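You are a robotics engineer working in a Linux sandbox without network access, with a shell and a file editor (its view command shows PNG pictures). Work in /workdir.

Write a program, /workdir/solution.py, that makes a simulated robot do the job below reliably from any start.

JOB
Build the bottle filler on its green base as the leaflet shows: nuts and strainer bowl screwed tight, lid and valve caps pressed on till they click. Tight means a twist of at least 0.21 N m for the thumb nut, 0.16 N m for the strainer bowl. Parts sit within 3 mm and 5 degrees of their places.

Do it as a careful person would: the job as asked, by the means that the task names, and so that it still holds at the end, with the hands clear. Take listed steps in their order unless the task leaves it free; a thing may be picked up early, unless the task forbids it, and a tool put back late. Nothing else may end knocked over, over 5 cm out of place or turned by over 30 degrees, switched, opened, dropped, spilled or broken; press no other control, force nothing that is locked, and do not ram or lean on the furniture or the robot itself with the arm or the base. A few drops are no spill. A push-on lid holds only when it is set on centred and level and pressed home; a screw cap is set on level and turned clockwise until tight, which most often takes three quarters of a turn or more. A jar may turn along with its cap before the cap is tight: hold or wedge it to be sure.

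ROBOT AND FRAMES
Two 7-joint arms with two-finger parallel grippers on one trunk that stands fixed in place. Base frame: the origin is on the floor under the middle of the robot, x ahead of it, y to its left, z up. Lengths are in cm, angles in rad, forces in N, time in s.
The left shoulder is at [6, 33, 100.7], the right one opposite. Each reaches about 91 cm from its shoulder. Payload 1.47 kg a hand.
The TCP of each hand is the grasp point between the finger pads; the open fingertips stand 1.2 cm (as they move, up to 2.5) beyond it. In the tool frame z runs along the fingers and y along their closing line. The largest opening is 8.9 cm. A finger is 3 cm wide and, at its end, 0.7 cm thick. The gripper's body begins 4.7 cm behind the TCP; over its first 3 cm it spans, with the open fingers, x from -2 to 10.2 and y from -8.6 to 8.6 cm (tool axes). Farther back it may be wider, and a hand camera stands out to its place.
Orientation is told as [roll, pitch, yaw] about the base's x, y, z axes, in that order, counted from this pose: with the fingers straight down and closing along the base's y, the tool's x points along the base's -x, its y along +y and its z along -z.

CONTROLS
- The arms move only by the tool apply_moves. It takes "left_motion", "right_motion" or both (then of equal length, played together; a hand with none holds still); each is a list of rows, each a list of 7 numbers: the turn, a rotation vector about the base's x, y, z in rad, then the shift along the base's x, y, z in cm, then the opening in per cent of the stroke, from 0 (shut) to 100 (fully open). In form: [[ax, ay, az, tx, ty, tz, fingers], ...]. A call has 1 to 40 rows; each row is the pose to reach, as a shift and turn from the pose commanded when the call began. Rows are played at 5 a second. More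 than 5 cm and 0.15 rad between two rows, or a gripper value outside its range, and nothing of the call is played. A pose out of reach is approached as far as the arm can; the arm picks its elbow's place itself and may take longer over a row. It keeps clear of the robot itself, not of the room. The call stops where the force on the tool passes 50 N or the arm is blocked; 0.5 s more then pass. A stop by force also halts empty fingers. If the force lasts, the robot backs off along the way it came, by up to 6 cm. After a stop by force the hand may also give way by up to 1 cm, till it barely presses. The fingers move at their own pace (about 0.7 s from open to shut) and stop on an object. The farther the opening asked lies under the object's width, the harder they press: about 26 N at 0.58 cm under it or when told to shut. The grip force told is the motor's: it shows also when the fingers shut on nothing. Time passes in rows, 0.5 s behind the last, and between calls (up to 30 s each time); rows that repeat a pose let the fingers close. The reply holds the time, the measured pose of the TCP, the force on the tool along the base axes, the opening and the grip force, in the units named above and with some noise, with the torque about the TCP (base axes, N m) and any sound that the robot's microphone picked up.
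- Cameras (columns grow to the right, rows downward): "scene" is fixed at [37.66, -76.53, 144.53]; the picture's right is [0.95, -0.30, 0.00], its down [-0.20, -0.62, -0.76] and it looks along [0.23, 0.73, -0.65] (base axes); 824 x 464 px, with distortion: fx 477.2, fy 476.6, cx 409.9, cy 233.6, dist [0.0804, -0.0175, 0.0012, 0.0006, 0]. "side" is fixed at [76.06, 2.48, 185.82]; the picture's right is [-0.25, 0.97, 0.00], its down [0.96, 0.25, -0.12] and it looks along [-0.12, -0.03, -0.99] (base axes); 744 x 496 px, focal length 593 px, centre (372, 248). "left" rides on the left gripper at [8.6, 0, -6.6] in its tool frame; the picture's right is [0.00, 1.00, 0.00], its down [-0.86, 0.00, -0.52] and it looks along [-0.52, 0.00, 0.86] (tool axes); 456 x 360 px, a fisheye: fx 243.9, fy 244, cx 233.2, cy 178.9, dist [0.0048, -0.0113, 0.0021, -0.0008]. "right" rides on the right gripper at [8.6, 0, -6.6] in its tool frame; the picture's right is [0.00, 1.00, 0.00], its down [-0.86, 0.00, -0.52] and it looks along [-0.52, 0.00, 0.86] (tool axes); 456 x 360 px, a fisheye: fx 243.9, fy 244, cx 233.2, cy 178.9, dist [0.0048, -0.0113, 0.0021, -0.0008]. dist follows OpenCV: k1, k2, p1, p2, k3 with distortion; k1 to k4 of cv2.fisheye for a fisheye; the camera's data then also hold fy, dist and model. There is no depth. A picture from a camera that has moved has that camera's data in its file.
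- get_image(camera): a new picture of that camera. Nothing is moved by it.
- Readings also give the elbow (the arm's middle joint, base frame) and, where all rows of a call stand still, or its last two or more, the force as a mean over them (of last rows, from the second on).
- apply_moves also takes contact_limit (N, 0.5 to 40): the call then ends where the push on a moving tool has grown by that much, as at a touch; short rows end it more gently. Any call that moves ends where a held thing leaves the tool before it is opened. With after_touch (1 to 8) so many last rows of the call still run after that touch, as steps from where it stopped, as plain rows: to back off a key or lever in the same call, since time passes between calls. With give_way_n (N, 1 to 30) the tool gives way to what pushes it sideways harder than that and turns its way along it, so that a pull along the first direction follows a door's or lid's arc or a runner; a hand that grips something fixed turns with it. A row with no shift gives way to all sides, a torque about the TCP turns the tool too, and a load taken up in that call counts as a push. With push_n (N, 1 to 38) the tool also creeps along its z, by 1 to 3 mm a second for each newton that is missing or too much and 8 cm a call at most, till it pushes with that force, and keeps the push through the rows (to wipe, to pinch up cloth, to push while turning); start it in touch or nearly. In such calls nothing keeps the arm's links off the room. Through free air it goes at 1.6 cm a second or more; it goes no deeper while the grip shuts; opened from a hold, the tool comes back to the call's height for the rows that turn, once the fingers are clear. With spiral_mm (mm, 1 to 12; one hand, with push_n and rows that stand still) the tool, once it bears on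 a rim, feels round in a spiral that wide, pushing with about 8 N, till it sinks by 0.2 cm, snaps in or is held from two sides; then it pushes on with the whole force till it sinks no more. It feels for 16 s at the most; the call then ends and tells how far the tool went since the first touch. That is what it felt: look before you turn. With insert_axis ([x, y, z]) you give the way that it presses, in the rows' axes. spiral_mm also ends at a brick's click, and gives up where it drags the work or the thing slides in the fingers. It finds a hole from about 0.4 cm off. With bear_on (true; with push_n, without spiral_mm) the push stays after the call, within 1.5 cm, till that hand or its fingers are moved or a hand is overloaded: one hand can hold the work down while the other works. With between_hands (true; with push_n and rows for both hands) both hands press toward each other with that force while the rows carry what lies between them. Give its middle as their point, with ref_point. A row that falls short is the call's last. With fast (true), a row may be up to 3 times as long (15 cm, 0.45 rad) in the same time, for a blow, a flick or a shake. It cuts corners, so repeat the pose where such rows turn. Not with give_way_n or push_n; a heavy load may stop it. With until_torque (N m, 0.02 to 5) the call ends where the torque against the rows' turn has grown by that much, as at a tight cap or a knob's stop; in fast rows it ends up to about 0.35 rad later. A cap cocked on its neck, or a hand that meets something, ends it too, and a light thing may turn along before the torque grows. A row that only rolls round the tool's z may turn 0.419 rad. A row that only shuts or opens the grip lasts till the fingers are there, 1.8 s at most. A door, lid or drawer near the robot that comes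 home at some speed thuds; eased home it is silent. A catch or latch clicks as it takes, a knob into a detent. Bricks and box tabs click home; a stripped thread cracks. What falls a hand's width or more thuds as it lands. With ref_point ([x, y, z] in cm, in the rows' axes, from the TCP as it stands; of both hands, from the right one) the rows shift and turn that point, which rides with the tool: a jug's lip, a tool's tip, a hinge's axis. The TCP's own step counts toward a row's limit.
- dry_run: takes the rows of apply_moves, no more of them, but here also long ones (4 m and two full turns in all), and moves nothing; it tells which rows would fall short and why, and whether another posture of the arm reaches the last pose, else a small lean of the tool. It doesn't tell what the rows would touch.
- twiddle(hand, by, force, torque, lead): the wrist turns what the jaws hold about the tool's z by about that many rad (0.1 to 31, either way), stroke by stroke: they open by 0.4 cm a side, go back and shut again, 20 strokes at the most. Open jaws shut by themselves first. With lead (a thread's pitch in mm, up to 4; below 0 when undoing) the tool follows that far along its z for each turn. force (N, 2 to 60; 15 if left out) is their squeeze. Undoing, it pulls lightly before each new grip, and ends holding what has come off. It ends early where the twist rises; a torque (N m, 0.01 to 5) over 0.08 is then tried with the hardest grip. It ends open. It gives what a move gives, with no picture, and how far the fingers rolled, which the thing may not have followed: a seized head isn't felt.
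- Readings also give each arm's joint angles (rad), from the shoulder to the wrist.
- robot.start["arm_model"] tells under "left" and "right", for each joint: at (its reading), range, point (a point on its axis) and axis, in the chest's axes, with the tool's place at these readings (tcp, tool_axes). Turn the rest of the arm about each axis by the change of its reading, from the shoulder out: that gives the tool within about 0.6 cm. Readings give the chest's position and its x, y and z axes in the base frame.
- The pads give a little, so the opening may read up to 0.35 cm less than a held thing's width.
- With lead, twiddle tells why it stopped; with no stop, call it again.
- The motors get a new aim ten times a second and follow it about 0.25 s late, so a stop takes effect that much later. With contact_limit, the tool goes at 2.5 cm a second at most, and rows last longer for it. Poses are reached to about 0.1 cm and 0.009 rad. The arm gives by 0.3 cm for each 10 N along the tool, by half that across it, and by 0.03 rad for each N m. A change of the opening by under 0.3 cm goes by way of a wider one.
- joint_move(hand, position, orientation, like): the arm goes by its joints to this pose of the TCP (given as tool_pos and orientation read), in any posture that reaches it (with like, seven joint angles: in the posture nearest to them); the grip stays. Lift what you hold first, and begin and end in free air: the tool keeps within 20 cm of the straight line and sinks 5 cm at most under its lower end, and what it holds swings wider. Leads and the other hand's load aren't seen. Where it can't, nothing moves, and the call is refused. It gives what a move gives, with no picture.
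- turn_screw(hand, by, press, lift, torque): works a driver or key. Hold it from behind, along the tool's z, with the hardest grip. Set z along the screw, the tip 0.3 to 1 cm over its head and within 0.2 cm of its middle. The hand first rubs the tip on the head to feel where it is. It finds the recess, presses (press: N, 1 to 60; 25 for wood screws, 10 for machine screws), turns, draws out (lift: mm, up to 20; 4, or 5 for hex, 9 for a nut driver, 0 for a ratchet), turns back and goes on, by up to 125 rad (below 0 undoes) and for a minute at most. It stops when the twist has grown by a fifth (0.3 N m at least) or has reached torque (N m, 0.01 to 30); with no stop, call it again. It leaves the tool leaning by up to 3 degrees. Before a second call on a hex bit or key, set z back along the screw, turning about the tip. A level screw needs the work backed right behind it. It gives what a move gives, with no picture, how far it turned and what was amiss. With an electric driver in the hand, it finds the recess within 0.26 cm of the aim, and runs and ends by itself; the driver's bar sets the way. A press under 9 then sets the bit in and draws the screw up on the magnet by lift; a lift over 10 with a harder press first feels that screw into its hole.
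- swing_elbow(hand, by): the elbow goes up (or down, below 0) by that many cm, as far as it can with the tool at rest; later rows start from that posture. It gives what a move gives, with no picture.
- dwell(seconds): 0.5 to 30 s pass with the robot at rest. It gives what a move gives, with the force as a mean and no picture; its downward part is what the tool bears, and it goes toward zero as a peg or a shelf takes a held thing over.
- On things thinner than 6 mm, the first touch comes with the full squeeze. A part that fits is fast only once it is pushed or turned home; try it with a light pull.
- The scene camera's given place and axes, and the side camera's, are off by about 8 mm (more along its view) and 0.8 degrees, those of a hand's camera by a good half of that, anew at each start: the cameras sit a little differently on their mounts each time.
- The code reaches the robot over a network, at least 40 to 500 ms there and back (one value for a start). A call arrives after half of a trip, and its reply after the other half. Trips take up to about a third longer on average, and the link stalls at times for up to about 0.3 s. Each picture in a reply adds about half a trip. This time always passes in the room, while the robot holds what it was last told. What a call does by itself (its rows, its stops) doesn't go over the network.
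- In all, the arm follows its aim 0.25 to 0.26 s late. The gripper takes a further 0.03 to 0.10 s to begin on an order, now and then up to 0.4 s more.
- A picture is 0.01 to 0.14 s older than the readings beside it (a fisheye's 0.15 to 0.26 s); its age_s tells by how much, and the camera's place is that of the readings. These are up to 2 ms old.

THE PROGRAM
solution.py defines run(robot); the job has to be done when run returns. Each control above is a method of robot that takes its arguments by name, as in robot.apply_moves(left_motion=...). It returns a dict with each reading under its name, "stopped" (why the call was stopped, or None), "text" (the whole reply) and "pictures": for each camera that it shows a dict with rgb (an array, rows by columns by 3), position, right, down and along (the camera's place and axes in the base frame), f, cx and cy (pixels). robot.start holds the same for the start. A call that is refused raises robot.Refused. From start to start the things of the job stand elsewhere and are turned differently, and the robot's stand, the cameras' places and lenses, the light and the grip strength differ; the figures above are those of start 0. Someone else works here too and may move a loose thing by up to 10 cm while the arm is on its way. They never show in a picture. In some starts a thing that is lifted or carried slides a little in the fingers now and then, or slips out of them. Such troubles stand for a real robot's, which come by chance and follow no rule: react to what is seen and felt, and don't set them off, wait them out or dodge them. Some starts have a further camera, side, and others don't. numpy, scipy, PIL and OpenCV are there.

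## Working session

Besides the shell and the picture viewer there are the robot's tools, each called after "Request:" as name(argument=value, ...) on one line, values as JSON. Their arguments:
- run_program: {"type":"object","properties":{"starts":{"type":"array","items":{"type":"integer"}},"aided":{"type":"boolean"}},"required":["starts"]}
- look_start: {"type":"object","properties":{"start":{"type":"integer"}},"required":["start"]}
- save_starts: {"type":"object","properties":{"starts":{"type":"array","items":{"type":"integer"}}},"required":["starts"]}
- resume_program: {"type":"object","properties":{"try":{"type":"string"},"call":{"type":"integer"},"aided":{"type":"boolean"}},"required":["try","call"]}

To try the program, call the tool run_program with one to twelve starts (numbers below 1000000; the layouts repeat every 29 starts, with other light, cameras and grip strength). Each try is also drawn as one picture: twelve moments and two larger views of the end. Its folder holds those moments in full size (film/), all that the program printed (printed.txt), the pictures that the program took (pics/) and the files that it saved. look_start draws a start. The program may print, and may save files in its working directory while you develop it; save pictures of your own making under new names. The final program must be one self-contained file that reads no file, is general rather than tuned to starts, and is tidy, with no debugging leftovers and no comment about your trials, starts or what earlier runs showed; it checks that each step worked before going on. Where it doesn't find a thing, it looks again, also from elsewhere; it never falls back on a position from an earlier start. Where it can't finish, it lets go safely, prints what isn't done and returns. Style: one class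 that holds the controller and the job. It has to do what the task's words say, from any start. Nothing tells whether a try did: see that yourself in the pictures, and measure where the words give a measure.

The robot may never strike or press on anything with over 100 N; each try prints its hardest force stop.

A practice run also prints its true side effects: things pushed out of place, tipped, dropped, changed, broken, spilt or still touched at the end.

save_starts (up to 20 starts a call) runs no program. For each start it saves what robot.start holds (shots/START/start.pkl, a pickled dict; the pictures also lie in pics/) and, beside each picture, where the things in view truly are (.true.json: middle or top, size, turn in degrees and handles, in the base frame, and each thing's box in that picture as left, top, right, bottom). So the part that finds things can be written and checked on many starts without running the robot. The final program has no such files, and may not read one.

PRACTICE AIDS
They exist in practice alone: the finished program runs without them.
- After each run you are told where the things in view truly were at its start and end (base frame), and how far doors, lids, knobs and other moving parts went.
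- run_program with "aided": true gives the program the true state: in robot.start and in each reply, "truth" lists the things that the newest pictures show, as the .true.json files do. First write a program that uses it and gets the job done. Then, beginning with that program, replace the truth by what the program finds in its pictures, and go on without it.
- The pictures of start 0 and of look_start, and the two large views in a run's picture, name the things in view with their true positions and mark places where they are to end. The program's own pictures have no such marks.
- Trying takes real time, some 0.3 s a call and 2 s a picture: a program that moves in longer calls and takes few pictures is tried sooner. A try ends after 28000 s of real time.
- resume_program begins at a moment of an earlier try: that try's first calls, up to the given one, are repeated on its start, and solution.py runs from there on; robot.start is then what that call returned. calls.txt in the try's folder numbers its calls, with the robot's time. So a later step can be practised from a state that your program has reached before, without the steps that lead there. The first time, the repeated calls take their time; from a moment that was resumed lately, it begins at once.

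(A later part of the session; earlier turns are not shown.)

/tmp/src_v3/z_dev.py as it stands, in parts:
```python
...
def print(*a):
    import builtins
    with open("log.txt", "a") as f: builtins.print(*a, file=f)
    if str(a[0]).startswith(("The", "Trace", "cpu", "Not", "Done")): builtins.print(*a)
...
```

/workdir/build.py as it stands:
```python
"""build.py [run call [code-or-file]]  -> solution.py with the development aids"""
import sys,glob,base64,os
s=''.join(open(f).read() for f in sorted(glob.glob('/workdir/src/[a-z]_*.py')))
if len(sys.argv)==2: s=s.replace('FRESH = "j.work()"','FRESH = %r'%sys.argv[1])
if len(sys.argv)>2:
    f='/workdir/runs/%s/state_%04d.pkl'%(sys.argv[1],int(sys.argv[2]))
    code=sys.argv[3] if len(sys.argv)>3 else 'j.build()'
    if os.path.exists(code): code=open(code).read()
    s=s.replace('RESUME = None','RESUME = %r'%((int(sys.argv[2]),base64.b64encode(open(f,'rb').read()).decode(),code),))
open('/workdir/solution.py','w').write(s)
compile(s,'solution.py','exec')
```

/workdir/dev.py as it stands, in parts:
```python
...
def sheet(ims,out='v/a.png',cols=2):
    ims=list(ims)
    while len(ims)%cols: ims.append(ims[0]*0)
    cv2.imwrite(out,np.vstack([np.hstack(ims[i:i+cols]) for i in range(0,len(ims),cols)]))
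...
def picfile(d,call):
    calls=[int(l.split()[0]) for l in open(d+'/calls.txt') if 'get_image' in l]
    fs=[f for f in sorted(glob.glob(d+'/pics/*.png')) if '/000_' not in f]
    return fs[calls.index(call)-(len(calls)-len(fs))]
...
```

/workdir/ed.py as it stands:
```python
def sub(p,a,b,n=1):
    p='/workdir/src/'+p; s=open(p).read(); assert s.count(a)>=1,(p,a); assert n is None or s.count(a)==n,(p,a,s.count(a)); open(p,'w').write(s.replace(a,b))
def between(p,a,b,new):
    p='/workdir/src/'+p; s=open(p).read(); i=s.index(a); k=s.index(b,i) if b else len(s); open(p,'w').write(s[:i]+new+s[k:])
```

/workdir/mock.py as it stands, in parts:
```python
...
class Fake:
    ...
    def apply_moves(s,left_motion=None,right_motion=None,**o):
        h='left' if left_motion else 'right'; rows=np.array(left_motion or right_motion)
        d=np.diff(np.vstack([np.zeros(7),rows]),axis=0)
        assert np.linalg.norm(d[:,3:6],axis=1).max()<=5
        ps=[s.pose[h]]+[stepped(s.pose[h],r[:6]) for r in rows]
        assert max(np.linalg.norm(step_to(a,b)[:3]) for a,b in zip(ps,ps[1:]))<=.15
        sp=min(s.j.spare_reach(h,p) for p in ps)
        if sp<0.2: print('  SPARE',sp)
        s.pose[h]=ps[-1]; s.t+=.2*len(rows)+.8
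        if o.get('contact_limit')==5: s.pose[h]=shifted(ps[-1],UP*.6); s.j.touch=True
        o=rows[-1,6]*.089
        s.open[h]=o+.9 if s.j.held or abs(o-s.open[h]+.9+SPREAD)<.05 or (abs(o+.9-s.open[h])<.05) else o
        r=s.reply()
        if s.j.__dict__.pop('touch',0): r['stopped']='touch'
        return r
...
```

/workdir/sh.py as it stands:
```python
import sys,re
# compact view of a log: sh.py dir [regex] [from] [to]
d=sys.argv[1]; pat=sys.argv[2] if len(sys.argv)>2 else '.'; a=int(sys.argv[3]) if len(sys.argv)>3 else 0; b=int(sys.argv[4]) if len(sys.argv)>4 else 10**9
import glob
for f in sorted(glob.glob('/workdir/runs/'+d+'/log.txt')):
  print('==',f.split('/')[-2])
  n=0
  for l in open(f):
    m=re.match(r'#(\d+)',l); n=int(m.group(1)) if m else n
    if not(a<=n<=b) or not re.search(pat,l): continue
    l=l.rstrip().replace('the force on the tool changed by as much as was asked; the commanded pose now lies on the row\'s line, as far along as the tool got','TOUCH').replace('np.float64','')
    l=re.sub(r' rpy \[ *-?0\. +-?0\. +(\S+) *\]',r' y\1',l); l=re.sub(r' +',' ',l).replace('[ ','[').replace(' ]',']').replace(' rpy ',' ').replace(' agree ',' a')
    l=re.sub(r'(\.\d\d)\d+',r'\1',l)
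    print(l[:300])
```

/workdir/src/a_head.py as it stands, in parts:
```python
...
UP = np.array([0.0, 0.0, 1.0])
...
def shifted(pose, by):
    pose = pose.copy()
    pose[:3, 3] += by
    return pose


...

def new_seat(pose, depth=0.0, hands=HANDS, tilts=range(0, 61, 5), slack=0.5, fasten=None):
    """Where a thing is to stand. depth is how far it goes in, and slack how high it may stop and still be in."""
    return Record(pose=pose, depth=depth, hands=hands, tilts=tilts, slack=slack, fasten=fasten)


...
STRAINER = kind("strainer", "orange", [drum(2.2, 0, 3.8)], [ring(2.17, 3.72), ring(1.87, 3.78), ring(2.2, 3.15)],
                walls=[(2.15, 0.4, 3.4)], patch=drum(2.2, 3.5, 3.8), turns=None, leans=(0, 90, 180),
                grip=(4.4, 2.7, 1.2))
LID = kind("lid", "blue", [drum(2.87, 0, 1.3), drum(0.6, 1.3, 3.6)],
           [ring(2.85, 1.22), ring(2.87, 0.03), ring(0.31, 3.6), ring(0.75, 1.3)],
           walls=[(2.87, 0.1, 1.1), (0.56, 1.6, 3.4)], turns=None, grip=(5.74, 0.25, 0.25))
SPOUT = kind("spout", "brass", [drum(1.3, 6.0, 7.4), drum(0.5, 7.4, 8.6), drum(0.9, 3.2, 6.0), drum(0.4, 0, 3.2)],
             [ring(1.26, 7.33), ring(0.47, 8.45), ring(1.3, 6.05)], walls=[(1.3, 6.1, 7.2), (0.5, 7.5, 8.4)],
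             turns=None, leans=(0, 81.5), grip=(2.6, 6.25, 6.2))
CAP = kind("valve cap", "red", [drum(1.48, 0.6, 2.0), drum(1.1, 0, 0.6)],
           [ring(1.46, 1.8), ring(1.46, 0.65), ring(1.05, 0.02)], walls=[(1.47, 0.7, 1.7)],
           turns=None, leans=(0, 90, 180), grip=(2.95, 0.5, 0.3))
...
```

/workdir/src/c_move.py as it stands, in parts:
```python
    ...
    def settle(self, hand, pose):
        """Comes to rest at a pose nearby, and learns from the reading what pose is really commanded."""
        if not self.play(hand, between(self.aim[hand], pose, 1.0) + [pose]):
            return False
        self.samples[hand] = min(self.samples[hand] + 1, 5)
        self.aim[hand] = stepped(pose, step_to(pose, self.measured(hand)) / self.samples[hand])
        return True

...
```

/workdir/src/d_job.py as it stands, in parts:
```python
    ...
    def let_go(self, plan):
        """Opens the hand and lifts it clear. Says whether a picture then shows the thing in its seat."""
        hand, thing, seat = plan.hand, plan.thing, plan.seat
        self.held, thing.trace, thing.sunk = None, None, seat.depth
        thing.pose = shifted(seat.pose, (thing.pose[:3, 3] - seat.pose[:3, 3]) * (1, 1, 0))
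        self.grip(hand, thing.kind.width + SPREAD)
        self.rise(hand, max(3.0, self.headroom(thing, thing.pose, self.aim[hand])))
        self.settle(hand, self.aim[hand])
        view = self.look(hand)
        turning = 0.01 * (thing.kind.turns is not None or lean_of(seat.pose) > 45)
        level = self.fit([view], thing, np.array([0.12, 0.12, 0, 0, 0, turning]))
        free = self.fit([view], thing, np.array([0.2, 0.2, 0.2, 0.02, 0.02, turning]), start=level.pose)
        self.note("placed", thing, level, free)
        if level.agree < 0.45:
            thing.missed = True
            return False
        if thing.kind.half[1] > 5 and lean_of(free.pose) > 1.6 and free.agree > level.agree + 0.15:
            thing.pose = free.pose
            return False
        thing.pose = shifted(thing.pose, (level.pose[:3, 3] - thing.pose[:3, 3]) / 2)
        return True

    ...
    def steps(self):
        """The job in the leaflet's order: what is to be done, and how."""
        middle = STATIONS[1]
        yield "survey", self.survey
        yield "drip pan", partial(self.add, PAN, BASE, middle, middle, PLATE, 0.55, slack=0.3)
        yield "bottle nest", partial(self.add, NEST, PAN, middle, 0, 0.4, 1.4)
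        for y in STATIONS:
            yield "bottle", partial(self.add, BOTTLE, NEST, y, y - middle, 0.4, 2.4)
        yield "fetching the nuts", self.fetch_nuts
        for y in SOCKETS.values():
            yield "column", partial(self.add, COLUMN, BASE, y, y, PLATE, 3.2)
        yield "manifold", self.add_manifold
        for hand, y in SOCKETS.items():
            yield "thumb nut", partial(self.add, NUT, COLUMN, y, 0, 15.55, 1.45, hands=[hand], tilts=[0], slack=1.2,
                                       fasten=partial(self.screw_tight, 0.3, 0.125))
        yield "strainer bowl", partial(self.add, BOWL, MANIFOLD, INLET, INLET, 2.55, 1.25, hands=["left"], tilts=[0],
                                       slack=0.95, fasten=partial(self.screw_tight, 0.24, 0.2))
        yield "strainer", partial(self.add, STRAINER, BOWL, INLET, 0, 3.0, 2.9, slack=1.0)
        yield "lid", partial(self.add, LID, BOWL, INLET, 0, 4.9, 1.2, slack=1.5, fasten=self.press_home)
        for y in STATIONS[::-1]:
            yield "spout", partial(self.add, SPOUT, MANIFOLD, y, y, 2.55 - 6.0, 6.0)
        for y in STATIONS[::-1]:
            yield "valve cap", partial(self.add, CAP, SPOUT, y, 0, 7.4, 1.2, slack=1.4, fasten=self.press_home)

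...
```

```bash
cd /workdir; export OMP_NUM_THREADS=1 OPENBLAS_NUM_THREADS=1; sed -i "s/if o.get('contact_limit')==5: /if o.get('contact_limit')==5 and (len(rows)==1 or np.allclose(rows[-1],rows[-2])): /" mock.py; python3 mock.py 015_start10 015_start7 | grep -v -E 'drip|bottle'
```

```text
START /015_start10
 153 left thumb nut [83. 13.] take [210.  45.] put [190.  45.] cost 24.0 -> [66. 26. 74.] cpu 2.1 len 28 maxz 7 minx 66 gap 2.7
 180 right thumb nut [81. -1.] take [210.  25.] put [190.  25.] cost 14.9 -> [ 56. -40.  74.] cpu 6.5 len 65 maxz 13 minx 56 gap 2.8
 213 right column [ 73. -28.] take [270.  35.] put [180.  35.] cost 10.5 -> [69. 14. 75.] cpu 3.8 len 53 maxz 8 minx 63 gap 1.1
 247 right column [ 73. -22.] take [180.   5.] put [180.   5.] cost 5.1 -> [ 69. -13.  75.] cpu 0.7 len 11 maxz 8 minx 69 gap 0.8
 277 left manifold [59. -3.] take [103.  20.] put [90. 20.] cost 9.5 -> [69.  1. 88.] cpu 3.0 len 27 maxz 19 minx 59 gap 1.5
 312 left thumb nut [66. 26.] take [180.   0.] put [180.   0.] cost 10.6 -> [69. 14. 91.] cpu 2.9 len 28 maxz 19 minx 66 gap 1.8
 343 right thumb nut [ 56. -40.] take [200.   0.] put [180.   0.] cost 10.9 -> [ 69. -13.  91.] cpu 3.8 len 45 maxz 19 minx 57 gap 1.8
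 375 right strainer bowl [ 59. -24.] take [150.   0.] put [150.   0.] cost 6.6 -> [ 56. -12.  74.] cpu 6.6 len 13 maxz 4 minx 56 gap 2.6
 398 left strainer bowl [ 56. -12.] take [240.   0.] put [260.   0.] cost 11.3 -> [69.  9. 91.] cpu 3.3 len 36 maxz 19 minx 56 gap 1.7
 433 right strainer [ 59. -32.] take [180.  25.] put [210.  25.] cost 10.6 -> [69.  9. 94.] cpu 8.8 len 60 maxz 25 minx 59 gap 3.1
 466 right lid [ 62. -46.] take [190.  25.] put [200.  25.] cost 10.5 -> [69.  9. 95.] cpu 10.5 len 72 maxz 25 minx 62 gap 2.2
 497 right spout [ 73. -33.] take [260.  25.] put [260.  25.] cost 13.1 -> [69.  3. 85.] cpu 14.1 len 43 maxz 20 minx 69 gap 2.3
 532 right spout [ 73. -37.] take [250.  15.] put [240.  15.] cost 9.5 -> [69. -3. 85.] cpu 9.1 len 42 maxz 20 minx 69 gap 2.3
 565 right spout [ 73. -42.] take [200.  10.] put [250.  10.] cost 9.3 -> [69. -8. 85.] cpu 4.5 len 42 maxz 20 minx 69 gap 2.3
 599 right valve cap [ 65. -38.] take [220.  25.] put [270.  25.] cost 12.9 -> [69.  3. 92.] cpu 22.9 len 56 maxz 22 minx 65 gap 3.4
 628 right valve cap [ 66. -22.] take [210.  10.] put [240.  10.] cost 9.4 -> [69. -3. 92.] cpu 16.1 len 46 maxz 22 minx 66 gap 3.4
 656 right valve cap [ 67. -31.] take [190.  10.] put [260.  10.] cost 9.1 -> [69. -8. 92.] cpu 8.8 len 38 maxz 22 minx 67 gap 3.4

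START s/015_start7
 151 left thumb nut [81. 15.] take [180.  20.] put [180.  20.] cost 12.0 -> [66. 26. 74.] cpu 3.5 len 22 maxz 4 minx 66 gap 2.2
 176 right thumb nut [83. -3.] take [200.  35.] put [190.  35.] cost 15.6 -> [ 62. -47.  74.] cpu 7.6 len 84 maxz 13 minx 62 gap 2.8
 210 right column [ 73. -28.] take [270.  35.] put [180.  35.] cost 10.5 -> [69. 15. 75.] cpu 3.8 len 53 maxz 8 minx 63 gap 1.1
 244 right column [ 73. -22.] take [180.   5.] put [180.   5.] cost 5.1 -> [ 69. -12.  75.] cpu 0.7 len 11 maxz 8 minx 69 gap 0.8
 274 left manifold [58.  3.] take [93. 20.] put [90. 20.] cost 9.5 -> [69.  1. 88.] cpu 1.9 len 22 maxz 19 minx 59 gap 1.5
 308 left thumb nut [66. 26.] take [180.   0.] put [180.   0.] cost 10.6 -> [69. 15. 91.] cpu 2.8 len 28 maxz 19 minx 66 gap 1.8
 339 right thumb nut [ 62. -47.] take [180.   0.] put [180.   0.] cost 10.7 -> [ 69. -12.  91.] cpu 2.9 len 42 maxz 22 minx 63 gap 3.0
 371 left strainer bowl [ 55. -18.] take [130.   0.] put [130.   0.] cost 12.7 -> [69.  9. 91.] cpu 2.4 len 42 maxz 19 minx 55 gap 1.7
 406 left strainer [ 57. -26.] take [150.  20.] put [180.  20.] cost 9.7 -> [69.  9. 94.] cpu 7.5 len 55 maxz 25 minx 57 gap 3.1
 436 right lid [ 58. -38.] take [190.  25.] put [200.  25.] cost 10.5 -> [69.  9. 95.] cpu 8.9 len 65 maxz 25 minx 58 gap 2.2
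 468 right spout [ 73. -33.] take [260.  25.] put [260.  25.] cost 13.1 -> [69.  3. 85.] cpu 14.4 len 43 maxz 20 minx 69 gap 2.2
 502 right spout [ 73. -37.] take [250.  15.] put [240.  15.] cost 9.5 -> [69. -2. 85.] cpu 9.6 len 42 maxz 20 minx 69 gap 2.2
 536 right spout [ 73. -42.] take [200.  10.] put [250.  10.] cost 9.3 -> [69. -8. 85.] cpu 4.8 len 42 maxz 20 minx 69 gap 2.3
 570 right valve cap [ 65. -27.] take [220.  25.] put [270.  25.] cost 12.8 -> [69.  3. 92.] cpu 21.4 len 45 maxz 22 minx 65 gap 3.4
 596 right valve cap [ 67. -40.] take [190.  10.] put [240.  10.] cost 9.4 -> [69. -2. 92.] cpu 20.0 len 52 maxz 22 minx 67 gap 3.4
 627 right valve cap [ 68. -20.] take [310.  15.] put [260.  15.] cost 15.3 -> [69. -8. 92.] cpu 17.6 len 43 maxz 25 minx 66 gap 5.2
```

```bash
cd /workdir; export OMP_NUM_THREADS=1 OPENBLAS_NUM_THREADS=1; python3 - <<'E'
from ed import *
sub('a_head.py','slack=0.5, fasten=None):\n    """Where a thing is to stand. depth is how far it goes in, and slack how high it may stop and still be in."""','slack=0.5, drop=0.0, fasten=None):\n    """Where a thing is to be let go. depth is how far it goes in, slack how high it may stop and still be in,\n    and drop how far it sinks from there by itself."""')
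sub('a_head.py','slack=slack, fasten=fasten','slack=slack, drop=drop, fasten=fasten')
sub('d_job.py','''        self.settle(hand, self.aim[hand])
        view''','''        self.settle(hand, self.aim[hand])
        thing.pose = shifted(thing.pose, -seat.drop * UP)
        view''')
sub('d_job.py','0, 3.0, 2.9, slack=1.0)','0, 3.1, 2.8, slack=0.8, drop=1.4)')
sub('d_job.py','if level.agree < 0.45:','if level.agree < 0.45 and thing.kind not in (STRAINER, LID, CAP, SPOUT):')
E
python3 build.py
```

```text
(no output)
```

Request:
run_program(starts=[1,10,11,13,14,15], aided=true)

```text
start 1: the program ran to its end; ended at 503 s after 268 calls; force stops 0; side effects: bf nut0 is still touched; picture: runs/016_start1/film.png
truly, at the start (base frame, cm): drip pan middle [57.6, 27.5, 74.9], turned -96.0 degrees; bottle nest middle [67.8, 27.6, 75.4], turned -91.0 degrees; sample bottle middle [75.7, 40.2, 78.1], turned -110.0 degrees; sample bottle middle [75.0, 32.0, 78.1], turned -121.0 degrees; sample bottle middle [78.4, 24.5, 78.1], turned -97.0 degrees; filler column middle [73.0, -22.5, 83.1], turned -90.0 degrees; filler column middle [73.0, -27.7, 83.1], turned -90.0 degrees; manifold middle [55.8, 2.3, 75.9], turned -85.0 degrees; filling spout middle [73.0, -32.7, 79.3], turned -90.0 degrees; filling spout middle [73.0, -37.5, 79.3], turned -90.0 degrees; filling spout middle [73.0, -42.3, 79.3], turned -90.0 degrees; strainer middle [57.1, -30.2, 75.9], turned -82.0 degrees; thumb nut middle [79.9, 10.6, 74.8], turned -108.0 degrees; thumb nut middle [79.1, -0.4, 74.8], turned -112.0 degrees; valve cap middle [66.1, -24.8, 75.0], turned -103.0 degrees; valve cap middle [64.9, -32.0, 75.0], turned -84.0 degrees
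truly, at the end (base frame, cm): drip pan middle [69.5, -2.6, 75.9], turned -90.0 degrees; bottle nest middle [69.6, -2.7, 76.8], turned -90.0 degrees; sample bottle middle [69.7, -2.7, 79.9], turned -150.0 degrees; sample bottle middle [69.7, 2.8, 79.9], turned -151.0 degrees; sample bottle middle [69.7, -8.2, 79.9], turned -118.0 degrees; filler column middle [69.5, -12.4, 83.5], turned -90.0 degrees; filler column middle [69.4, 14.7, 83.5], turned -180.0 degrees; manifold middle [69.5, 1.2, 89.9], turned -90.0 degrees; filling spout middle [73.0, -32.7, 79.3], turned -90.0 degrees; filling spout middle [73.0, -37.5, 79.3], turned -90.0 degrees; filling spout middle [73.0, -42.3, 79.3], turned -90.0 degrees; strainer middle [57.1, -30.2, 75.9], turned -82.0 degrees; thumb nut middle [69.4, 14.8, 92.2], turned -106.0 degrees; thumb nut middle [65.5, -49.5, 74.8], turned -133.0 degrees; valve cap middle [66.1, -24.8, 75.0], turned -103.0 degrees; valve cap middle [64.9, -32.0, 75.0], turned -84.0 degrees
Trace ^^^^^^^^^^^^^^^^^^^^^^^^^^^^^^^^^^^^^^^^^^^^^^^^^^^^^^^^^^^^^^^^^^^^^^
  File "solution.py", line 1220, in install
    if plan and self.carry_out(plan):
                ~~~~~~~~~~~~~~^^^^^^
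  File "solution.py", line 1202, in carry_out
    self.checkpoint(plan=plan)
    ~~~~~~~~~~~~~~~^^^^^^^^^^^
  File "solution.py", line 1379, in _checkpoint
    with open("state_%04d.pkl" % self.robot.n, "wb") as f: _P(f).dump(d)
                                                           ~~~~~~~~~~^^^
_pickle.PicklingError: Can't pickle <class '<run_path>.BottleFiller'>: import of module '<run_path>' failed

cpu 89.780281075 sim 502.3 calls 268

start 10: the program ran to its end; ended at 545 s after 269 calls; force stops 0; side effects: bf nut0 is still touched; picture: runs/016_start10/film.png
truly, at the start (base frame, cm): drip pan middle [54.9, 32.7, 74.9], turned -84.0 degrees; bottle nest middle [66.0, 33.9, 75.4], turned -101.0 degrees; sample bottle middle [73.0, 42.7, 78.1], turned -95.0 degrees; sample bottle middle [73.3, 34.4, 78.1], turned -98.0 degrees; sample bottle middle [73.4, 24.2, 78.1], turned -96.0 degrees; filler column middle [73.0, -22.5, 83.1], turned -90.0 degrees; filler column middle [73.0, -27.7, 83.1], turned -90.0 degrees; manifold middle [58.9, -2.8, 75.9], turned -77.0 degrees; filling spout middle [73.0, -32.7, 79.3], turned -90.0 degrees; filling spout middle [73.0, -37.5, 79.3], turned -90.0 degrees; filling spout middle [73.0, -42.3, 79.3], turned -90.0 degrees; strainer middle [58.9, -32.5, 75.9], turned -85.0 degrees; thumb nut middle [83.0, 13.0, 74.8], turned -94.0 degrees; thumb nut middle [80.7, -1.1, 74.8], turned -103.0 degrees; valve cap middle [65.7, -21.8, 75.0], turned -111.0 degrees; valve cap middle [66.7, -31.1, 75.0], turned -101.0 degrees
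truly, at the end (base frame, cm): drip pan middle [69.5, -2.6, 75.9], turned -90.0 degrees; bottle nest middle [69.6, -2.6, 76.8], turned 90.0 degrees; sample bottle middle [69.6, -8.2, 79.9], turned -125.0 degrees; sample bottle middle [69.6, -2.7, 79.9], turned -138.0 degrees; sample bottle middle [69.6, 2.9, 79.9], turned -126.0 degrees; filler column middle [69.5, -12.5, 83.5], turned -90.0 degrees; filler column middle [69.5, 14.5, 83.5], turned -180.0 degrees; manifold middle [69.5, 0.9, 89.9], turned -90.0 degrees; filling spout middle [73.0, -32.7, 79.3], turned -90.0 degrees; filling spout middle [73.0, -37.5, 79.3], turned -90.0 degrees; filling spout middle [73.0, -42.3, 79.3], turned -90.0 degrees; strainer middle [58.9, -32.5, 75.9], turned -85.0 degrees; thumb nut middle [69.5, 14.5, 92.2], turned -115.0 degrees; thumb nut middle [56.5, -39.5, 74.8], turned -123.0 degrees; valve cap middle [65.7, -21.8, 75.0], turned -111.0 degrees; valve cap middle [66.7, -31.1, 75.0], turned -101.0 degrees
Trace ^^^^^^^^^^^^^^^^^^^^^^^^^^^^^^^^^^^^^^^^^^^^^^^^^^^^^^^^^^^^^^^^^^^^^^
  File "solution.py", line 1220, in install
    if plan and self.carry_out(plan):
                ~~~~~~~~~~~~~~^^^^^^
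  File "solution.py", line 1202, in carry_out
    self.checkpoint(plan=plan)
    ~~~~~~~~~~~~~~~^^^^^^^^^^^
  File "solution.py", line 1379, in _checkpoint
    with open("state_%04d.pkl" % self.robot.n, "wb") as f: _P(f).dump(d)
                                                           ~~~~~~~~~~^^^
_pickle.PicklingError: Can't pickle <class '<run_path>.BottleFiller'>: import of module '<run_path>' failed

cpu 90.256584312 sim 544.4 calls 269

start 11: the program ran to its end; ended at 496 s after 270 calls; force stops 0; side effects: bf nut0 is still touched; picture: runs/016_start11/film.png
truly, at the start (base frame, cm): drip pan middle [56.9, 32.1, 74.9], turned -84.0 degrees; bottle nest middle [66.3, 29.1, 75.4], turned -101.0 degrees; sample bottle middle [78.9, 40.1, 78.1], turned -123.0 degrees; sample bottle middle [76.0, 34.1, 78.1], turned -98.0 degrees; sample bottle middle [76.0, 28.6, 78.1], turned -127.0 degrees; filler column middle [73.0, -22.5, 83.1], turned -90.0 degrees; filler column middle [73.0, -27.7, 83.1], turned -90.0 degrees; manifold middle [57.3, 3.4, 75.9], turned -90.0 degrees; filling spout middle [73.0, -32.7, 79.3], turned -90.0 degrees; filling spout middle [73.0, -37.5, 79.3], turned -90.0 degrees; filling spout middle [73.0, -42.3, 79.3], turned -90.0 degrees; strainer middle [58.2, -31.2, 75.9], turned -107.0 degrees; thumb nut middle [78.4, 12.1, 74.8], turned -85.0 degrees; thumb nut middle [83.0, 1.5, 74.8], turned -88.0 degrees; valve cap middle [64.3, -19.1, 75.0], turned -94.0 degrees; valve cap middle [67.0, -27.5, 75.0], turned -67.0 degrees
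truly, at the end (base frame, cm): drip pan middle [69.6, -2.6, 75.9], turned -90.0 degrees; bottle nest middle [69.7, -2.6, 76.8], turned 90.0 degrees; sample bottle middle [69.7, -8.2, 79.9], turned 167.0 degrees; sample bottle middle [69.7, 2.9, 79.9], turned -128.0 degrees; sample bottle middle [69.8, -2.7, 79.9], turned -127.0 degrees; filler column middle [69.5, -12.5, 83.5], turned -90.0 degrees; filler column middle [69.5, 14.5, 83.5], turned 180.0 degrees; manifold middle [69.5, 1.0, 89.9], turned -90.0 degrees; filling spout middle [73.0, -32.7, 79.3], turned -90.0 degrees; filling spout middle [73.0, -37.5, 79.3], turned -90.0 degrees; filling spout middle [73.0, -42.3, 79.3], turned -90.0 degrees; strainer middle [58.2, -31.2, 75.9], turned -107.0 degrees; thumb nut middle [69.5, 14.6, 92.2], turned -84.0 degrees; thumb nut middle [65.5, -42.0, 74.8], turned -99.0 degrees; valve cap middle [64.3, -19.1, 75.0], turned -94.0 degrees; valve cap middle [67.0, -27.5, 75.0], turned -67.0 degrees
Trace ^^^^^^^^^^^^^^^^^^^^^^^^^^^^^^^^^^^^^^^^^^^^^^^^^^^^^^^^^^^^^^^^^^^^^^
  File "solution.py", line 1220, in install
    if plan and self.carry_out(plan):
                ~~~~~~~~~~~~~~^^^^^^
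  File "solution.py", line 1202, in carry_out
    self.checkpoint(plan=plan)
    ~~~~~~~~~~~~~~~^^^^^^^^^^^
  File "solution.py", line 1379, in _checkpoint
    with open("state_%04d.pkl" % self.robot.n, "wb") as f: _P(f).dump(d)
                                                           ~~~~~~~~~~^^^
_pickle.PicklingError: Can't pickle <class '<run_path>.BottleFiller'>: import of module '<run_path>' failed

cpu 91.070712712 sim 495.7 calls 270

start 13: the program ran to its end; ended at 432 s after 252 calls; force stops 0; side effects: none; picture: runs/016_start13/film.png
truly, at the start (base frame, cm): drip pan middle [55.5, 30.4, 74.9], turned -90.0 degrees; bottle nest middle [65.4, 31.8, 75.4], turned -99.0 degrees; sample bottle middle [78.5, 41.4, 78.1], turned -79.0 degrees; sample bottle middle [81.1, 24.1, 78.1], turned -113.0 degrees; sample bottle middle [73.7, 26.4, 78.1], turned -102.0 degrees; filler column middle [73.0, -22.5, 83.1], turned -90.0 degrees; filler column middle [73.0, -27.7, 83.1], turned -90.0 degrees; manifold middle [58.2, 0.7, 75.9], turned -93.0 degrees; filling spout middle [73.0, -32.7, 79.3], turned -90.0 degrees; filling spout middle [73.0, -37.5, 79.3], turned -90.0 degrees; filling spout middle [73.0, -42.3, 79.3], turned -90.0 degrees; strainer middle [58.8, -33.2, 75.9], turned -99.0 degrees; thumb nut middle [78.6, 10.9, 74.8], turned -64.0 degrees; thumb nut middle [83.1, -2.7, 74.8], turned -58.0 degrees; valve cap middle [65.7, -25.7, 75.0], turned -73.0 degrees; valve cap middle [65.0, -32.0, 75.0], turned -103.0 degrees
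truly, at the end (base frame, cm): drip pan middle [69.4, -2.4, 75.9], turned -90.0 degrees; bottle nest middle [69.5, -2.3, 76.8], turned -90.0 degrees; sample bottle middle [69.4, -7.9, 79.9], turned -109.0 degrees; sample bottle middle [69.4, 3.1, 79.9], turned -173.0 degrees; sample bottle middle [69.4, -2.3, 79.9], turned -142.0 degrees; filler column middle [72.9, -22.5, 83.1], turned -90.0 degrees; filler column middle [69.5, 14.6, 83.5], turned -180.0 degrees; manifold middle [58.2, 0.7, 75.9], turned -93.0 degrees; filling spout middle [73.0, -32.7, 79.3], turned -90.0 degrees; filling spout middle [73.0, -37.5, 79.3], turned -90.0 degrees; filling spout middle [73.0, -42.3, 79.3], turned -90.0 degrees; strainer middle [58.8, -33.2, 75.9], turned -99.0 degrees; thumb nut middle [65.5, 25.6, 74.8], turned -64.0 degrees; thumb nut middle [65.5, -49.5, 74.8], turned -67.0 degrees; valve cap middle [65.7, -25.7, 75.0], turned -73.0 degrees; valve cap middle [65.0, -32.0, 75.0], turned -103.0 degrees
The column slipped out of the fingers.
solution.py:1352: UserWarning: Gimbal lock detected. Setting third angle to zero since it is not possible to uniquely determine all angles.
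  if a[0] not in QUIET: print("#%d" % getattr(self.robot, "n", 0), "%.0fs" % (self.reading or {}).get("time_s", 0), *[_show(x) for x in a])
Trace n build
    step()
    ~~~~^^
  File "solution.py", line 1269, in add
    self.install(sort, new_seat(self.built_at(holder, y).pose @ frame((0, offset, z)), depth, **options))
    ~~~~~~~~~~~~^^^^^^^^^^^^^^^^^^^^^^^^^^^^^^^^^^^^^^^^^^^^^^^^^^^^^^^^^^^^^^^^^^^^^^^^^^^^^^^^^^^^^^^^^
  File "solution.py", line 1225, in install
    self.rearrange(loose[0], seat.hands[0], 0.5 * attempt)
    ~~~~~~~~~~~~~~^^^^^^^^^^^^^^^^^^^^^^^^^^^^^^^^^^^^^^^^
  File "solution.py", line 1210, in rearrange
    raise RuntimeError("can't get hold of the " + thing.kind.name)
RuntimeError: can't get hold of the column

cpu 96.789980481 sim 432.0 calls 252

start 14: the program ran to its end; ended at 588 s after 268 calls; force stops 0; side effects: bf nut1 is still touched; picture: runs/016_start14/film.png
truly, at the start (base frame, cm): drip pan middle [56.1, 35.2, 74.9], turned -87.0 degrees; bottle nest middle [65.6, 35.0, 75.4], turned -89.0 degrees; sample bottle middle [74.9, 38.5, 78.1], turned -101.0 degrees; sample bottle middle [66.2, 23.7, 78.1], turned -103.0 degrees; sample bottle middle [77.5, 25.3, 78.1], turned -95.0 degrees; filler column middle [73.0, -22.5, 83.1], turned -90.0 degrees; filler column middle [73.0, -27.7, 83.1], turned -90.0 degrees; manifold middle [58.1, 4.0, 75.9], turned -97.0 degrees; filling spout middle [73.0, -32.7, 79.3], turned -90.0 degrees; filling spout middle [73.0, -37.5, 79.3], turned -90.0 degrees; filling spout middle [73.0, -42.3, 79.3], turned -90.0 degrees; strainer middle [53.9, -31.3, 75.9], turned -87.0 degrees; thumb nut middle [82.8, -1.5, 74.8], turned -107.0 degrees; thumb nut middle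 [80.4, 9.4, 74.8], turned -88.0 degrees; valve cap middle [57.4, -16.0, 75.0], turned -89.0 degrees; valve cap middle [62.3, -27.2, 75.0], turned -84.0 degrees
truly, at the end (base frame, cm): drip pan middle [69.5, -2.4, 75.9], turned -90.0 degrees; bottle nest middle [69.5, -2.3, 76.8], turned -90.0 degrees; sample bottle middle [69.5, -7.9, 79.9], turned -131.0 degrees; sample bottle middle [69.5, 3.1, 79.9], turned -144.0 degrees; sample bottle middle [69.4, -2.3, 79.9], turned -135.0 degrees; filler column middle [69.5, -12.5, 83.5], turned -90.0 degrees; filler column middle [69.4, 14.5, 83.5], turned -180.0 degrees; manifold middle [69.4, 1.0, 89.9], turned -90.0 degrees; filling spout middle [73.0, -32.7, 79.3], turned -90.0 degrees; filling spout middle [73.0, -37.5, 79.3], turned -90.0 degrees; filling spout middle [73.0, -42.3, 79.3], turned -90.0 degrees; strainer middle [53.9, -31.3, 75.9], turned -87.0 degrees; thumb nut middle [56.6, -39.5, 74.8], turned -108.0 degrees; thumb nut middle [69.4, 14.6, 92.2], turned -86.0 degrees; valve cap middle [57.4, -16.0, 75.0], turned -89.0 degrees; valve cap middle [62.3, -27.2, 75.0], turned -84.0 degrees
Trace ^^^^^^^^^^^^^^^^^^^^^^^^^^^^^^^^^^^^^^^^^^^^^^^^^^^^^^^^^^^^^^^^^^^^^^
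  File "solution.py", line 1220, in install
    if plan and self.carry_out(plan):
                ~~~~~~~~~~~~~~^^^^^^
  File "solution.py", line 1202, in carry_out
    self.checkpoint(plan=plan)
    ~~~~~~~~~~~~~~~^^^^^^^^^^^
  File "solution.py", line 1379, in _checkpoint
    with open("state_%04d.pkl" % self.robot.n, "wb") as f: _P(f).dump(d)
                                                           ~~~~~~~~~~^^^
_pickle.PicklingError: Can't pickle <class '<run_path>.BottleFiller'>: import of module '<run_path>' failed

cpu 89.971530878 sim 586.8 calls 268

start 15: the program ran to its end; ended at 579 s after 330 calls; force stops 0; side effects: bf manifold on the floor; picture: runs/016_start15/film.png
truly, at the start (base frame, cm): drip pan middle [57.2, 23.8, 74.9], turned -74.0 degrees; bottle nest middle [67.1, 31.7, 75.4], turned -88.0 degrees; sample bottle middle [78.6, 41.1, 78.1], turned -83.0 degrees; sample bottle middle [78.6, 27.7, 78.1], turned -126.0 degrees; sample bottle middle [76.3, 22.4, 78.1], turned -84.0 degrees; filler column middle [73.0, -22.5, 83.1], turned -90.0 degrees; filler column middle [73.0, -27.7, 83.1], turned -90.0 degrees; manifold middle [56.9, -1.9, 75.9], turned -82.0 degrees; filling spout middle [73.0, -32.7, 79.3], turned -90.0 degrees; filling spout middle [73.0, -37.5, 79.3], turned -90.0 degrees; filling spout middle [73.0, -42.3, 79.3], turned -90.0 degrees; strainer middle [56.8, -32.5, 75.9], turned -75.0 degrees; thumb nut middle [79.0, 16.3, 74.8], turned -74.0 degrees; thumb nut middle [80.1, -3.0, 74.8], turned -91.0 degrees; valve cap middle [64.2, -23.4, 75.0], turned -117.0 degrees; valve cap middle [62.9, -28.7, 75.0], turned -83.0 degrees
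truly, at the end (base frame, cm): drip pan middle [69.5, -2.5, 75.9], turned -90.0 degrees; bottle nest middle [69.6, -2.5, 76.8], turned -90.0 degrees; sample bottle middle [69.7, -8.1, 79.9], turned -113.0 degrees; sample bottle middle [69.6, 2.9, 79.9], turned -165.0 degrees; sample bottle middle [69.7, -2.6, 79.9], turned 177.0 degrees; filler column middle [69.5, -12.4, 83.5], turned -90.0 degrees; filler column middle [69.5, 14.6, 83.5], turned -180.0 degrees; manifold middle [32.4, 5.1, 1.8], turned -48.0 degrees; filling spout middle [73.0, -32.7, 79.3], turned -90.0 degrees; filling spout middle [73.0, -37.5, 79.3], turned -90.0 degrees; filling spout middle [73.0, -42.3, 79.3], turned -90.0 degrees; strainer middle [56.8, -32.5, 75.9], turned -75.0 degrees; thumb nut middle [65.8, 25.6, 74.8], turned -74.0 degrees; thumb nut middle [65.6, -49.6, 74.8], turned -101.0 degrees; valve cap middle [64.2, -23.4, 75.0], turned -117.0 degrees; valve cap middle [62.9, -28.7, 75.0], turned -83.0 degrees
The manifold slipped out of the fingers.
Trace ", line 1282, in add_manifold
    self.install(MANIFOLD, new_seat(frame((left + right) / 2, (0, 0, yaw)), 4.0))
    ~~~~~~~~~~~~^^^^^^^^^^^^^^^^^^^^^^^^^^^^^^^^^^^^^^^^^^^^^^^^^^^^^^^^^^^^^^^^^
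  File "solution.py", line 1226, in install
    self.find_missed()
    ~~~~~~~~~~~~~~~~^^
  File "solution.py", line 944, in find_missed
    self.search(views, [(thing.kind, known + 1)], fallen=True)
    ~~~~~~~~~~~^^^^^^^^^^^^^^^^^^^^^^^^^^^^^^^^^^^^^^^^^^^^^^^
  File "solution.py", line 874, in search
    raise RuntimeError("can't find the " + ", ".join(lacking))
RuntimeError: can't find the manifold

cpu 93.156234772 sim 578.8 calls 330
```

```bash
cd /workdir; python3 sh.py '016_start13' . 220 345 | cut -c1-290 | grep -v -E '^ |Trace'; python3 sh.py '016_start15' . 232 275| grep -v -E '^ |Trace'; python3 sh.py '016_start*' 'felt|missed|slipped|bad width|found' | cut -c1-200
```

```text
== 016_start13
#252 432s found column [101.19 5.27 75.2] [-175.8 90. 0.]
RuntimeError: can't get hold of the column
cpu 96.78 sim 432.0 calls 252
== 016_start15
#233 444s confirm manifold [56.9 -1.85 73.96] y8.4 {T[0. -0.05 0.04] y8 t0} [[56.93 -1.75 73.96] y8.4 a0.73 n 210] 0.71
#233 444s pick left manifold [56.93 -1.75 73.96] y8.4 {T[-0.03 -0.15 0.04] y8 t0} [56.84 -1.54 81.46] ytr [98.5 19.9 0.]
#238 451s gripped 3.60 manifold [57.08 -1.73 73.96] y8.6 {T[-0.08 -0.17 0.04] y9 t0} [[57.07 -1.7 73.96] [0.4 -0. 8.6] a0.66 n 129]
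#242 458s held manifold [68.32 0.31 93.12] [-0.2 2. -0.2] {T[-0.09 -0.12 -1.72] y0 t6} 3.60 [-0. 0.38 -0. -0.05 0. 0.1] 0.22
#244 > stopped in row 4 (left hand): TOUCH
#244 461s down manifold [68.02 0.26 92.39] [-0.3 2.8 -0.6] {T[0.19 -0.07 -0.99] y0 t6} [-0.29 2.84 -0.49 -1.45 -0.81 4.43] [-9.5, 1.3, -3.5]
#245 461s held manifold [68.02 0.26 92.39] [-0.3 2.8 -0.6] {T[-0.11 -0.07 -1.79] y0 t6} 3.60 [0. -0.17 0. 0.08 -0.01 -0.12] 0.20
#247 463s held manifold [67.99 0.15 92.64] [-0.5 2.7 -0.6] {T[-0.08 -0.06 -1.74] y0 t6} 3.60 [-0. -6.46 -0. -0.37 -0. 0.86] 0.52
#248 > stopped in row 3 (left hand): the held thing left the tool; the commanded pose is now the measured one
The manifold slipped out of the fingers.
#248 465s slipped manifold [69.86 0.8 94.37] [-0.9 -0.5 -0.2] {T[-1.84 -0.73 -3.47] y0 t6}
#249 > heard: thud, thud
RuntimeError: can't find the manifold
cpu 93.15 sim 578.8 calls 330
== 016_start1
#245 459s felt manifold [69.21 0.8 87.93] [3.9 -0.3 -0.] {T[0.3 0.13 4.08] y0 t0} [3.92 -0.27 -0.09 -0.24 -0.12 -0.04] [1.0, 0.2, 1.2]
#267 502s felt thumb nut [69.22 14.86 91.26] [-0.3 -0.1 -0.] {T[0.49 -0.46 0.79] y-16 t1} [-0.28 -0.11 -0.06 -0.22 0.43 0.74] [0.4, -0.8, 0.8]
== 016_start10
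== 016_start11
== 016_start13
The column slipped out of the fingers.
#218 382s slipped column [72.86 -22.47 79.28] [-0.1 -0.1 -0.5] {T[0.15 -0.05 -4.68] y0 t0}
#252 432s found column [101.19 5.27 75.2] [-175.8 90. 0.]
== 016_start14
== 016_start15
The manifold slipped out of the fingers.
#248 465s slipped manifold [69.86 0.8 94.37] [-0.9 -0.5 -0.2] {T[-1.84 -0.73 -3.47] y0 t6}
 self.find_missed()
 File "solution.py", line 944, in find_missed
```

View /workdir/runs/016_start15/film.png

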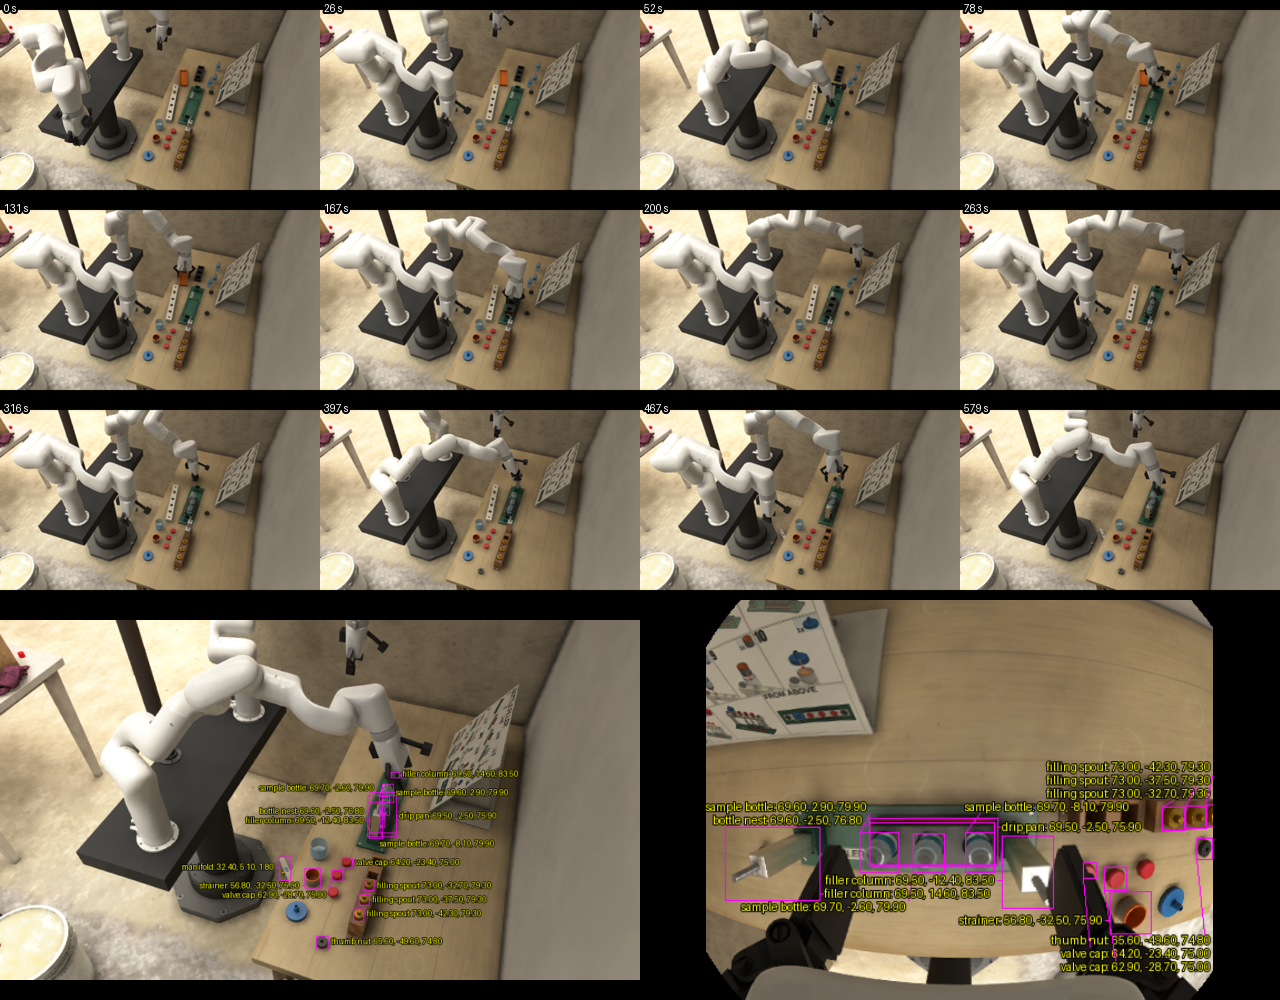

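```bash
cd /workdir; export OMP_NUM_THREADS=1 OPENBLAS_NUM_THREADS=1; python3 sh.py '016_start13' . 208 222 | cut -c1-290; python3 sh.py '016_start1' . 228 268 | grep -v -E '^ |Trace|confirm'| cut -c1-250; sed -n '238,250p' runs/016_start15/calls.txt | cut -c1-150;  cat > w8.py <<'E'
from dev import *
ims=[]
for d,cs in (('runs/016_start15',(238,242,247)),('runs/016_start1',(236,240,246))):
    for c in cs:
        try: ims.append(cv2.imread(picfile(d,c)))
        except Exception as e: print(c,e)
sheet(ims,cols=3)
E
python3 w8.py
```

```text
== 016_start13
#209 368s placed column [69.44 14.57 74.95] y-0. {T[0.06 0.03 0.05] y-90 t0} [[69.47 14.57 74.95] y0.4 a0.80 n 115] [[69.54 14.28 74.73] [-1.2 -0.4 0.7] a0.85 n 122]
#209 368s plan right column [72.94 -22.42 74.55] y0.1 {T[0.06 -0.08 0.05] y0 t0} [72.86 -22.42 87.76] ytr [180.1 5. 0.] [69.35 -12.46 88.16] ytr [180. 5. 0.] 5.13
#212 373s confirm column [72.94 -22.42 74.55] y0.1 {T[0.06 -0.08 0.05] y0 t0} [[72.93 -22.49 74.55] y-0.4 a0.83 n 109] 0.74
#212 373s pick right column [72.93 -22.49 74.55] y-0.4 {T[0.07 -0.01 0.05] y0 t0} [72.81 -22.38 95.11] ytr [180. 5. 0.]
#217 381s gripped 2.52 column [72.93 -22.43 74.55] y-0.5 {T[0.07 -0.07 0.05] y0 t0} [[73.16 -22.49 74.36] [0. -1.8 -0.5] a0.94 n 65]
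The column slipped out of the fingers.
#218 382s slipped column [72.86 -22.47 79.28] [-0.1 -0.1 -0.5] {T[0.15 -0.05 -4.68] y0 t0}
== 016_start1
#232 427s pick left manifold [55.81 2.29 73.97] y5.4 {T[-0.01 0.01 0.03] y5 t0} [55.77 2.51 81.48] ytr [95.5 20. 0.1]
#237 434s gripped 3.60 manifold [55.78 2.29 73.97] [0. 0.3 5.5] {T[0.11 0.01 0.03] y6 t0} [[55.82 2.34 73.94] [0.5 0.3 5.5] a0.68 n 131]
#241 440s held manifold [69.5 0.9 92.66] [-0.1 0.2 0.1] {T[-0. -0.1 0.14] y0 t0} 3.60 [-0. -0.08 -0. -0.01 0. 0.01] 0.91
#243 > stopped in row 6 (left hand): TOUCH
#243 443s down manifold [69.43 0.92 91.87] [-0.4 0.2 0.1] {T[0.07 -0.13 0.93] y0 t0} [-0.35 0.16 0.05 -0.03 -0.01 3.9] [-0.5, 0.9, -3.2]
#244 443s held manifold [69.43 0.92 91.87] [-0.4 0.2 0.1] {T[0.07 -0.13 0.13] y0 t0} 3.60 [-0. -0.14 -0. -0.01 0. 0.01] 0.92
#245 > the left tool went since the first touch: [-0.3, -0.34, -2.89] | stopped in row 2 (left hand): it sank and bears again, or is held from two sides; the commanded pose is now the measured one
#245 459s felt manifold [69.21 0.8 87.93] [3.9 -0.3 -0.] {T[0.3 0.13 4.08] y0 t0} [3.92 -0.27 -0.09 -0.24 -0.12 -0.04] [1.0, 0.2, 1.2]
#246 459s held manifold [69.21 0.8 87.93] [3.9 -0.3 -0.] {T[-0. -0.07 0.18] y0 t1} 3.60 [-0. 4. 0. 0.04 -0. -0.03] 0.90
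#250 463s placed manifold [69.16 0.67 87.97] y0.1 {T[0.34 0.43 0.03] y0 t0} [[69.48 0.99 87.97] y0.1 a0.73 n 222] [[69.49 1.01 88.07] [0.5 -0.2 0.1] a0.83 n 222]
#250 463s plan left thumb nut [65.57 25.47 73.97] y0. {T[0.03 0.03 -0.02] y-17 t0} [65.57 25.47 76.73] ytr [180. 0. 0.] [69.44 14.42 93.28] ytr [180. 0. 0.] 10.60
#254 472s pick left thumb nut [65.6 25.42 73.97] y0. {T[-0. 0.08 -0.02] y-17 t0} [65.59 25.48 79.73] ytr [180. 0. -0.]
#259 478s gripped 2.98 thumb nut [65.6 25.24 73.97] y-0.1 {T[0.1 0.16 0.08] y-16 t1} [[65.51 25.27 73.89] [0. 1.1 -0.1] a0.75 n 68]
#263 485s held thumb nut [69.44 14.35 92.84] [-0.1 -0.1 -0.] {T[0.16 -0.06 0.11] y-16 t1} 2.98 [0. -0.72 0. -0.12 0. 0.09] 0.90
#265 > stopped in row 7 (left hand): TOUCH
#265 489s down thumb nut [69.52 14.39 91.92] [-0.1 -0.1 -0.] {T[0.08 -0.1 1.03] y-16 t1} [-0.11 -0.06 -0.06 0.09 -0.03 1.4] [-0.6, -0.2, 0.6]
#266 489s held thumb nut [69.52 14.39 91.92] [-0.1 -0.1 -0.] {T[0.18 0. 0.13] y-16 t1} 2.98 [0. -0.71 -0. -0.11 0. 0.08] 0.90
#267 > the left tool went since the first touch: [-0.28, 0.49, -0.64] | stopped in row 2 (left hand): it sank and bears again, or is held from two sides; the commanded pose is now the measured one
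#267 502s felt thumb nut [69.22 14.86 91.26] [-0.3 -0.1 -0.] {T[0.49 -0.46 0.79] y-16 t1} [-0.28 -0.11 -0.06 -0.22 0.43 0.74] [0.4, -0.8, 0.8]
#268 502s held thumb nut [69.22 14.86 91.26] [-0.3 -0.1 -0.] {T[0.19 -0.06 0.09] y-16 t1} 2.98 [-0. -0.25 -0. -0.03 0. 0.02] 0.87
_pickle.PicklingError: Can't pickle <class '<run_path>.BottleFiller'>: import of module '<run_path>' failed
cpu 89.78 sim 502.3 calls 268
238 451.1 s get_image
239 452.9 s apply_moves
240 457.0 s apply_moves
241 458.1 s apply_moves
242 458.3 s get_image
243 459.7 s apply_moves
244 461.2 s apply_moves
245 461.4 s get_image
246 462.7 s apply_moves
247 462.9 s get_image
248 464.6 s apply_moves
249 466.5 s apply_moves
250 467.6 s apply_moves
236 236 is not in list
240 240 is not in list
```

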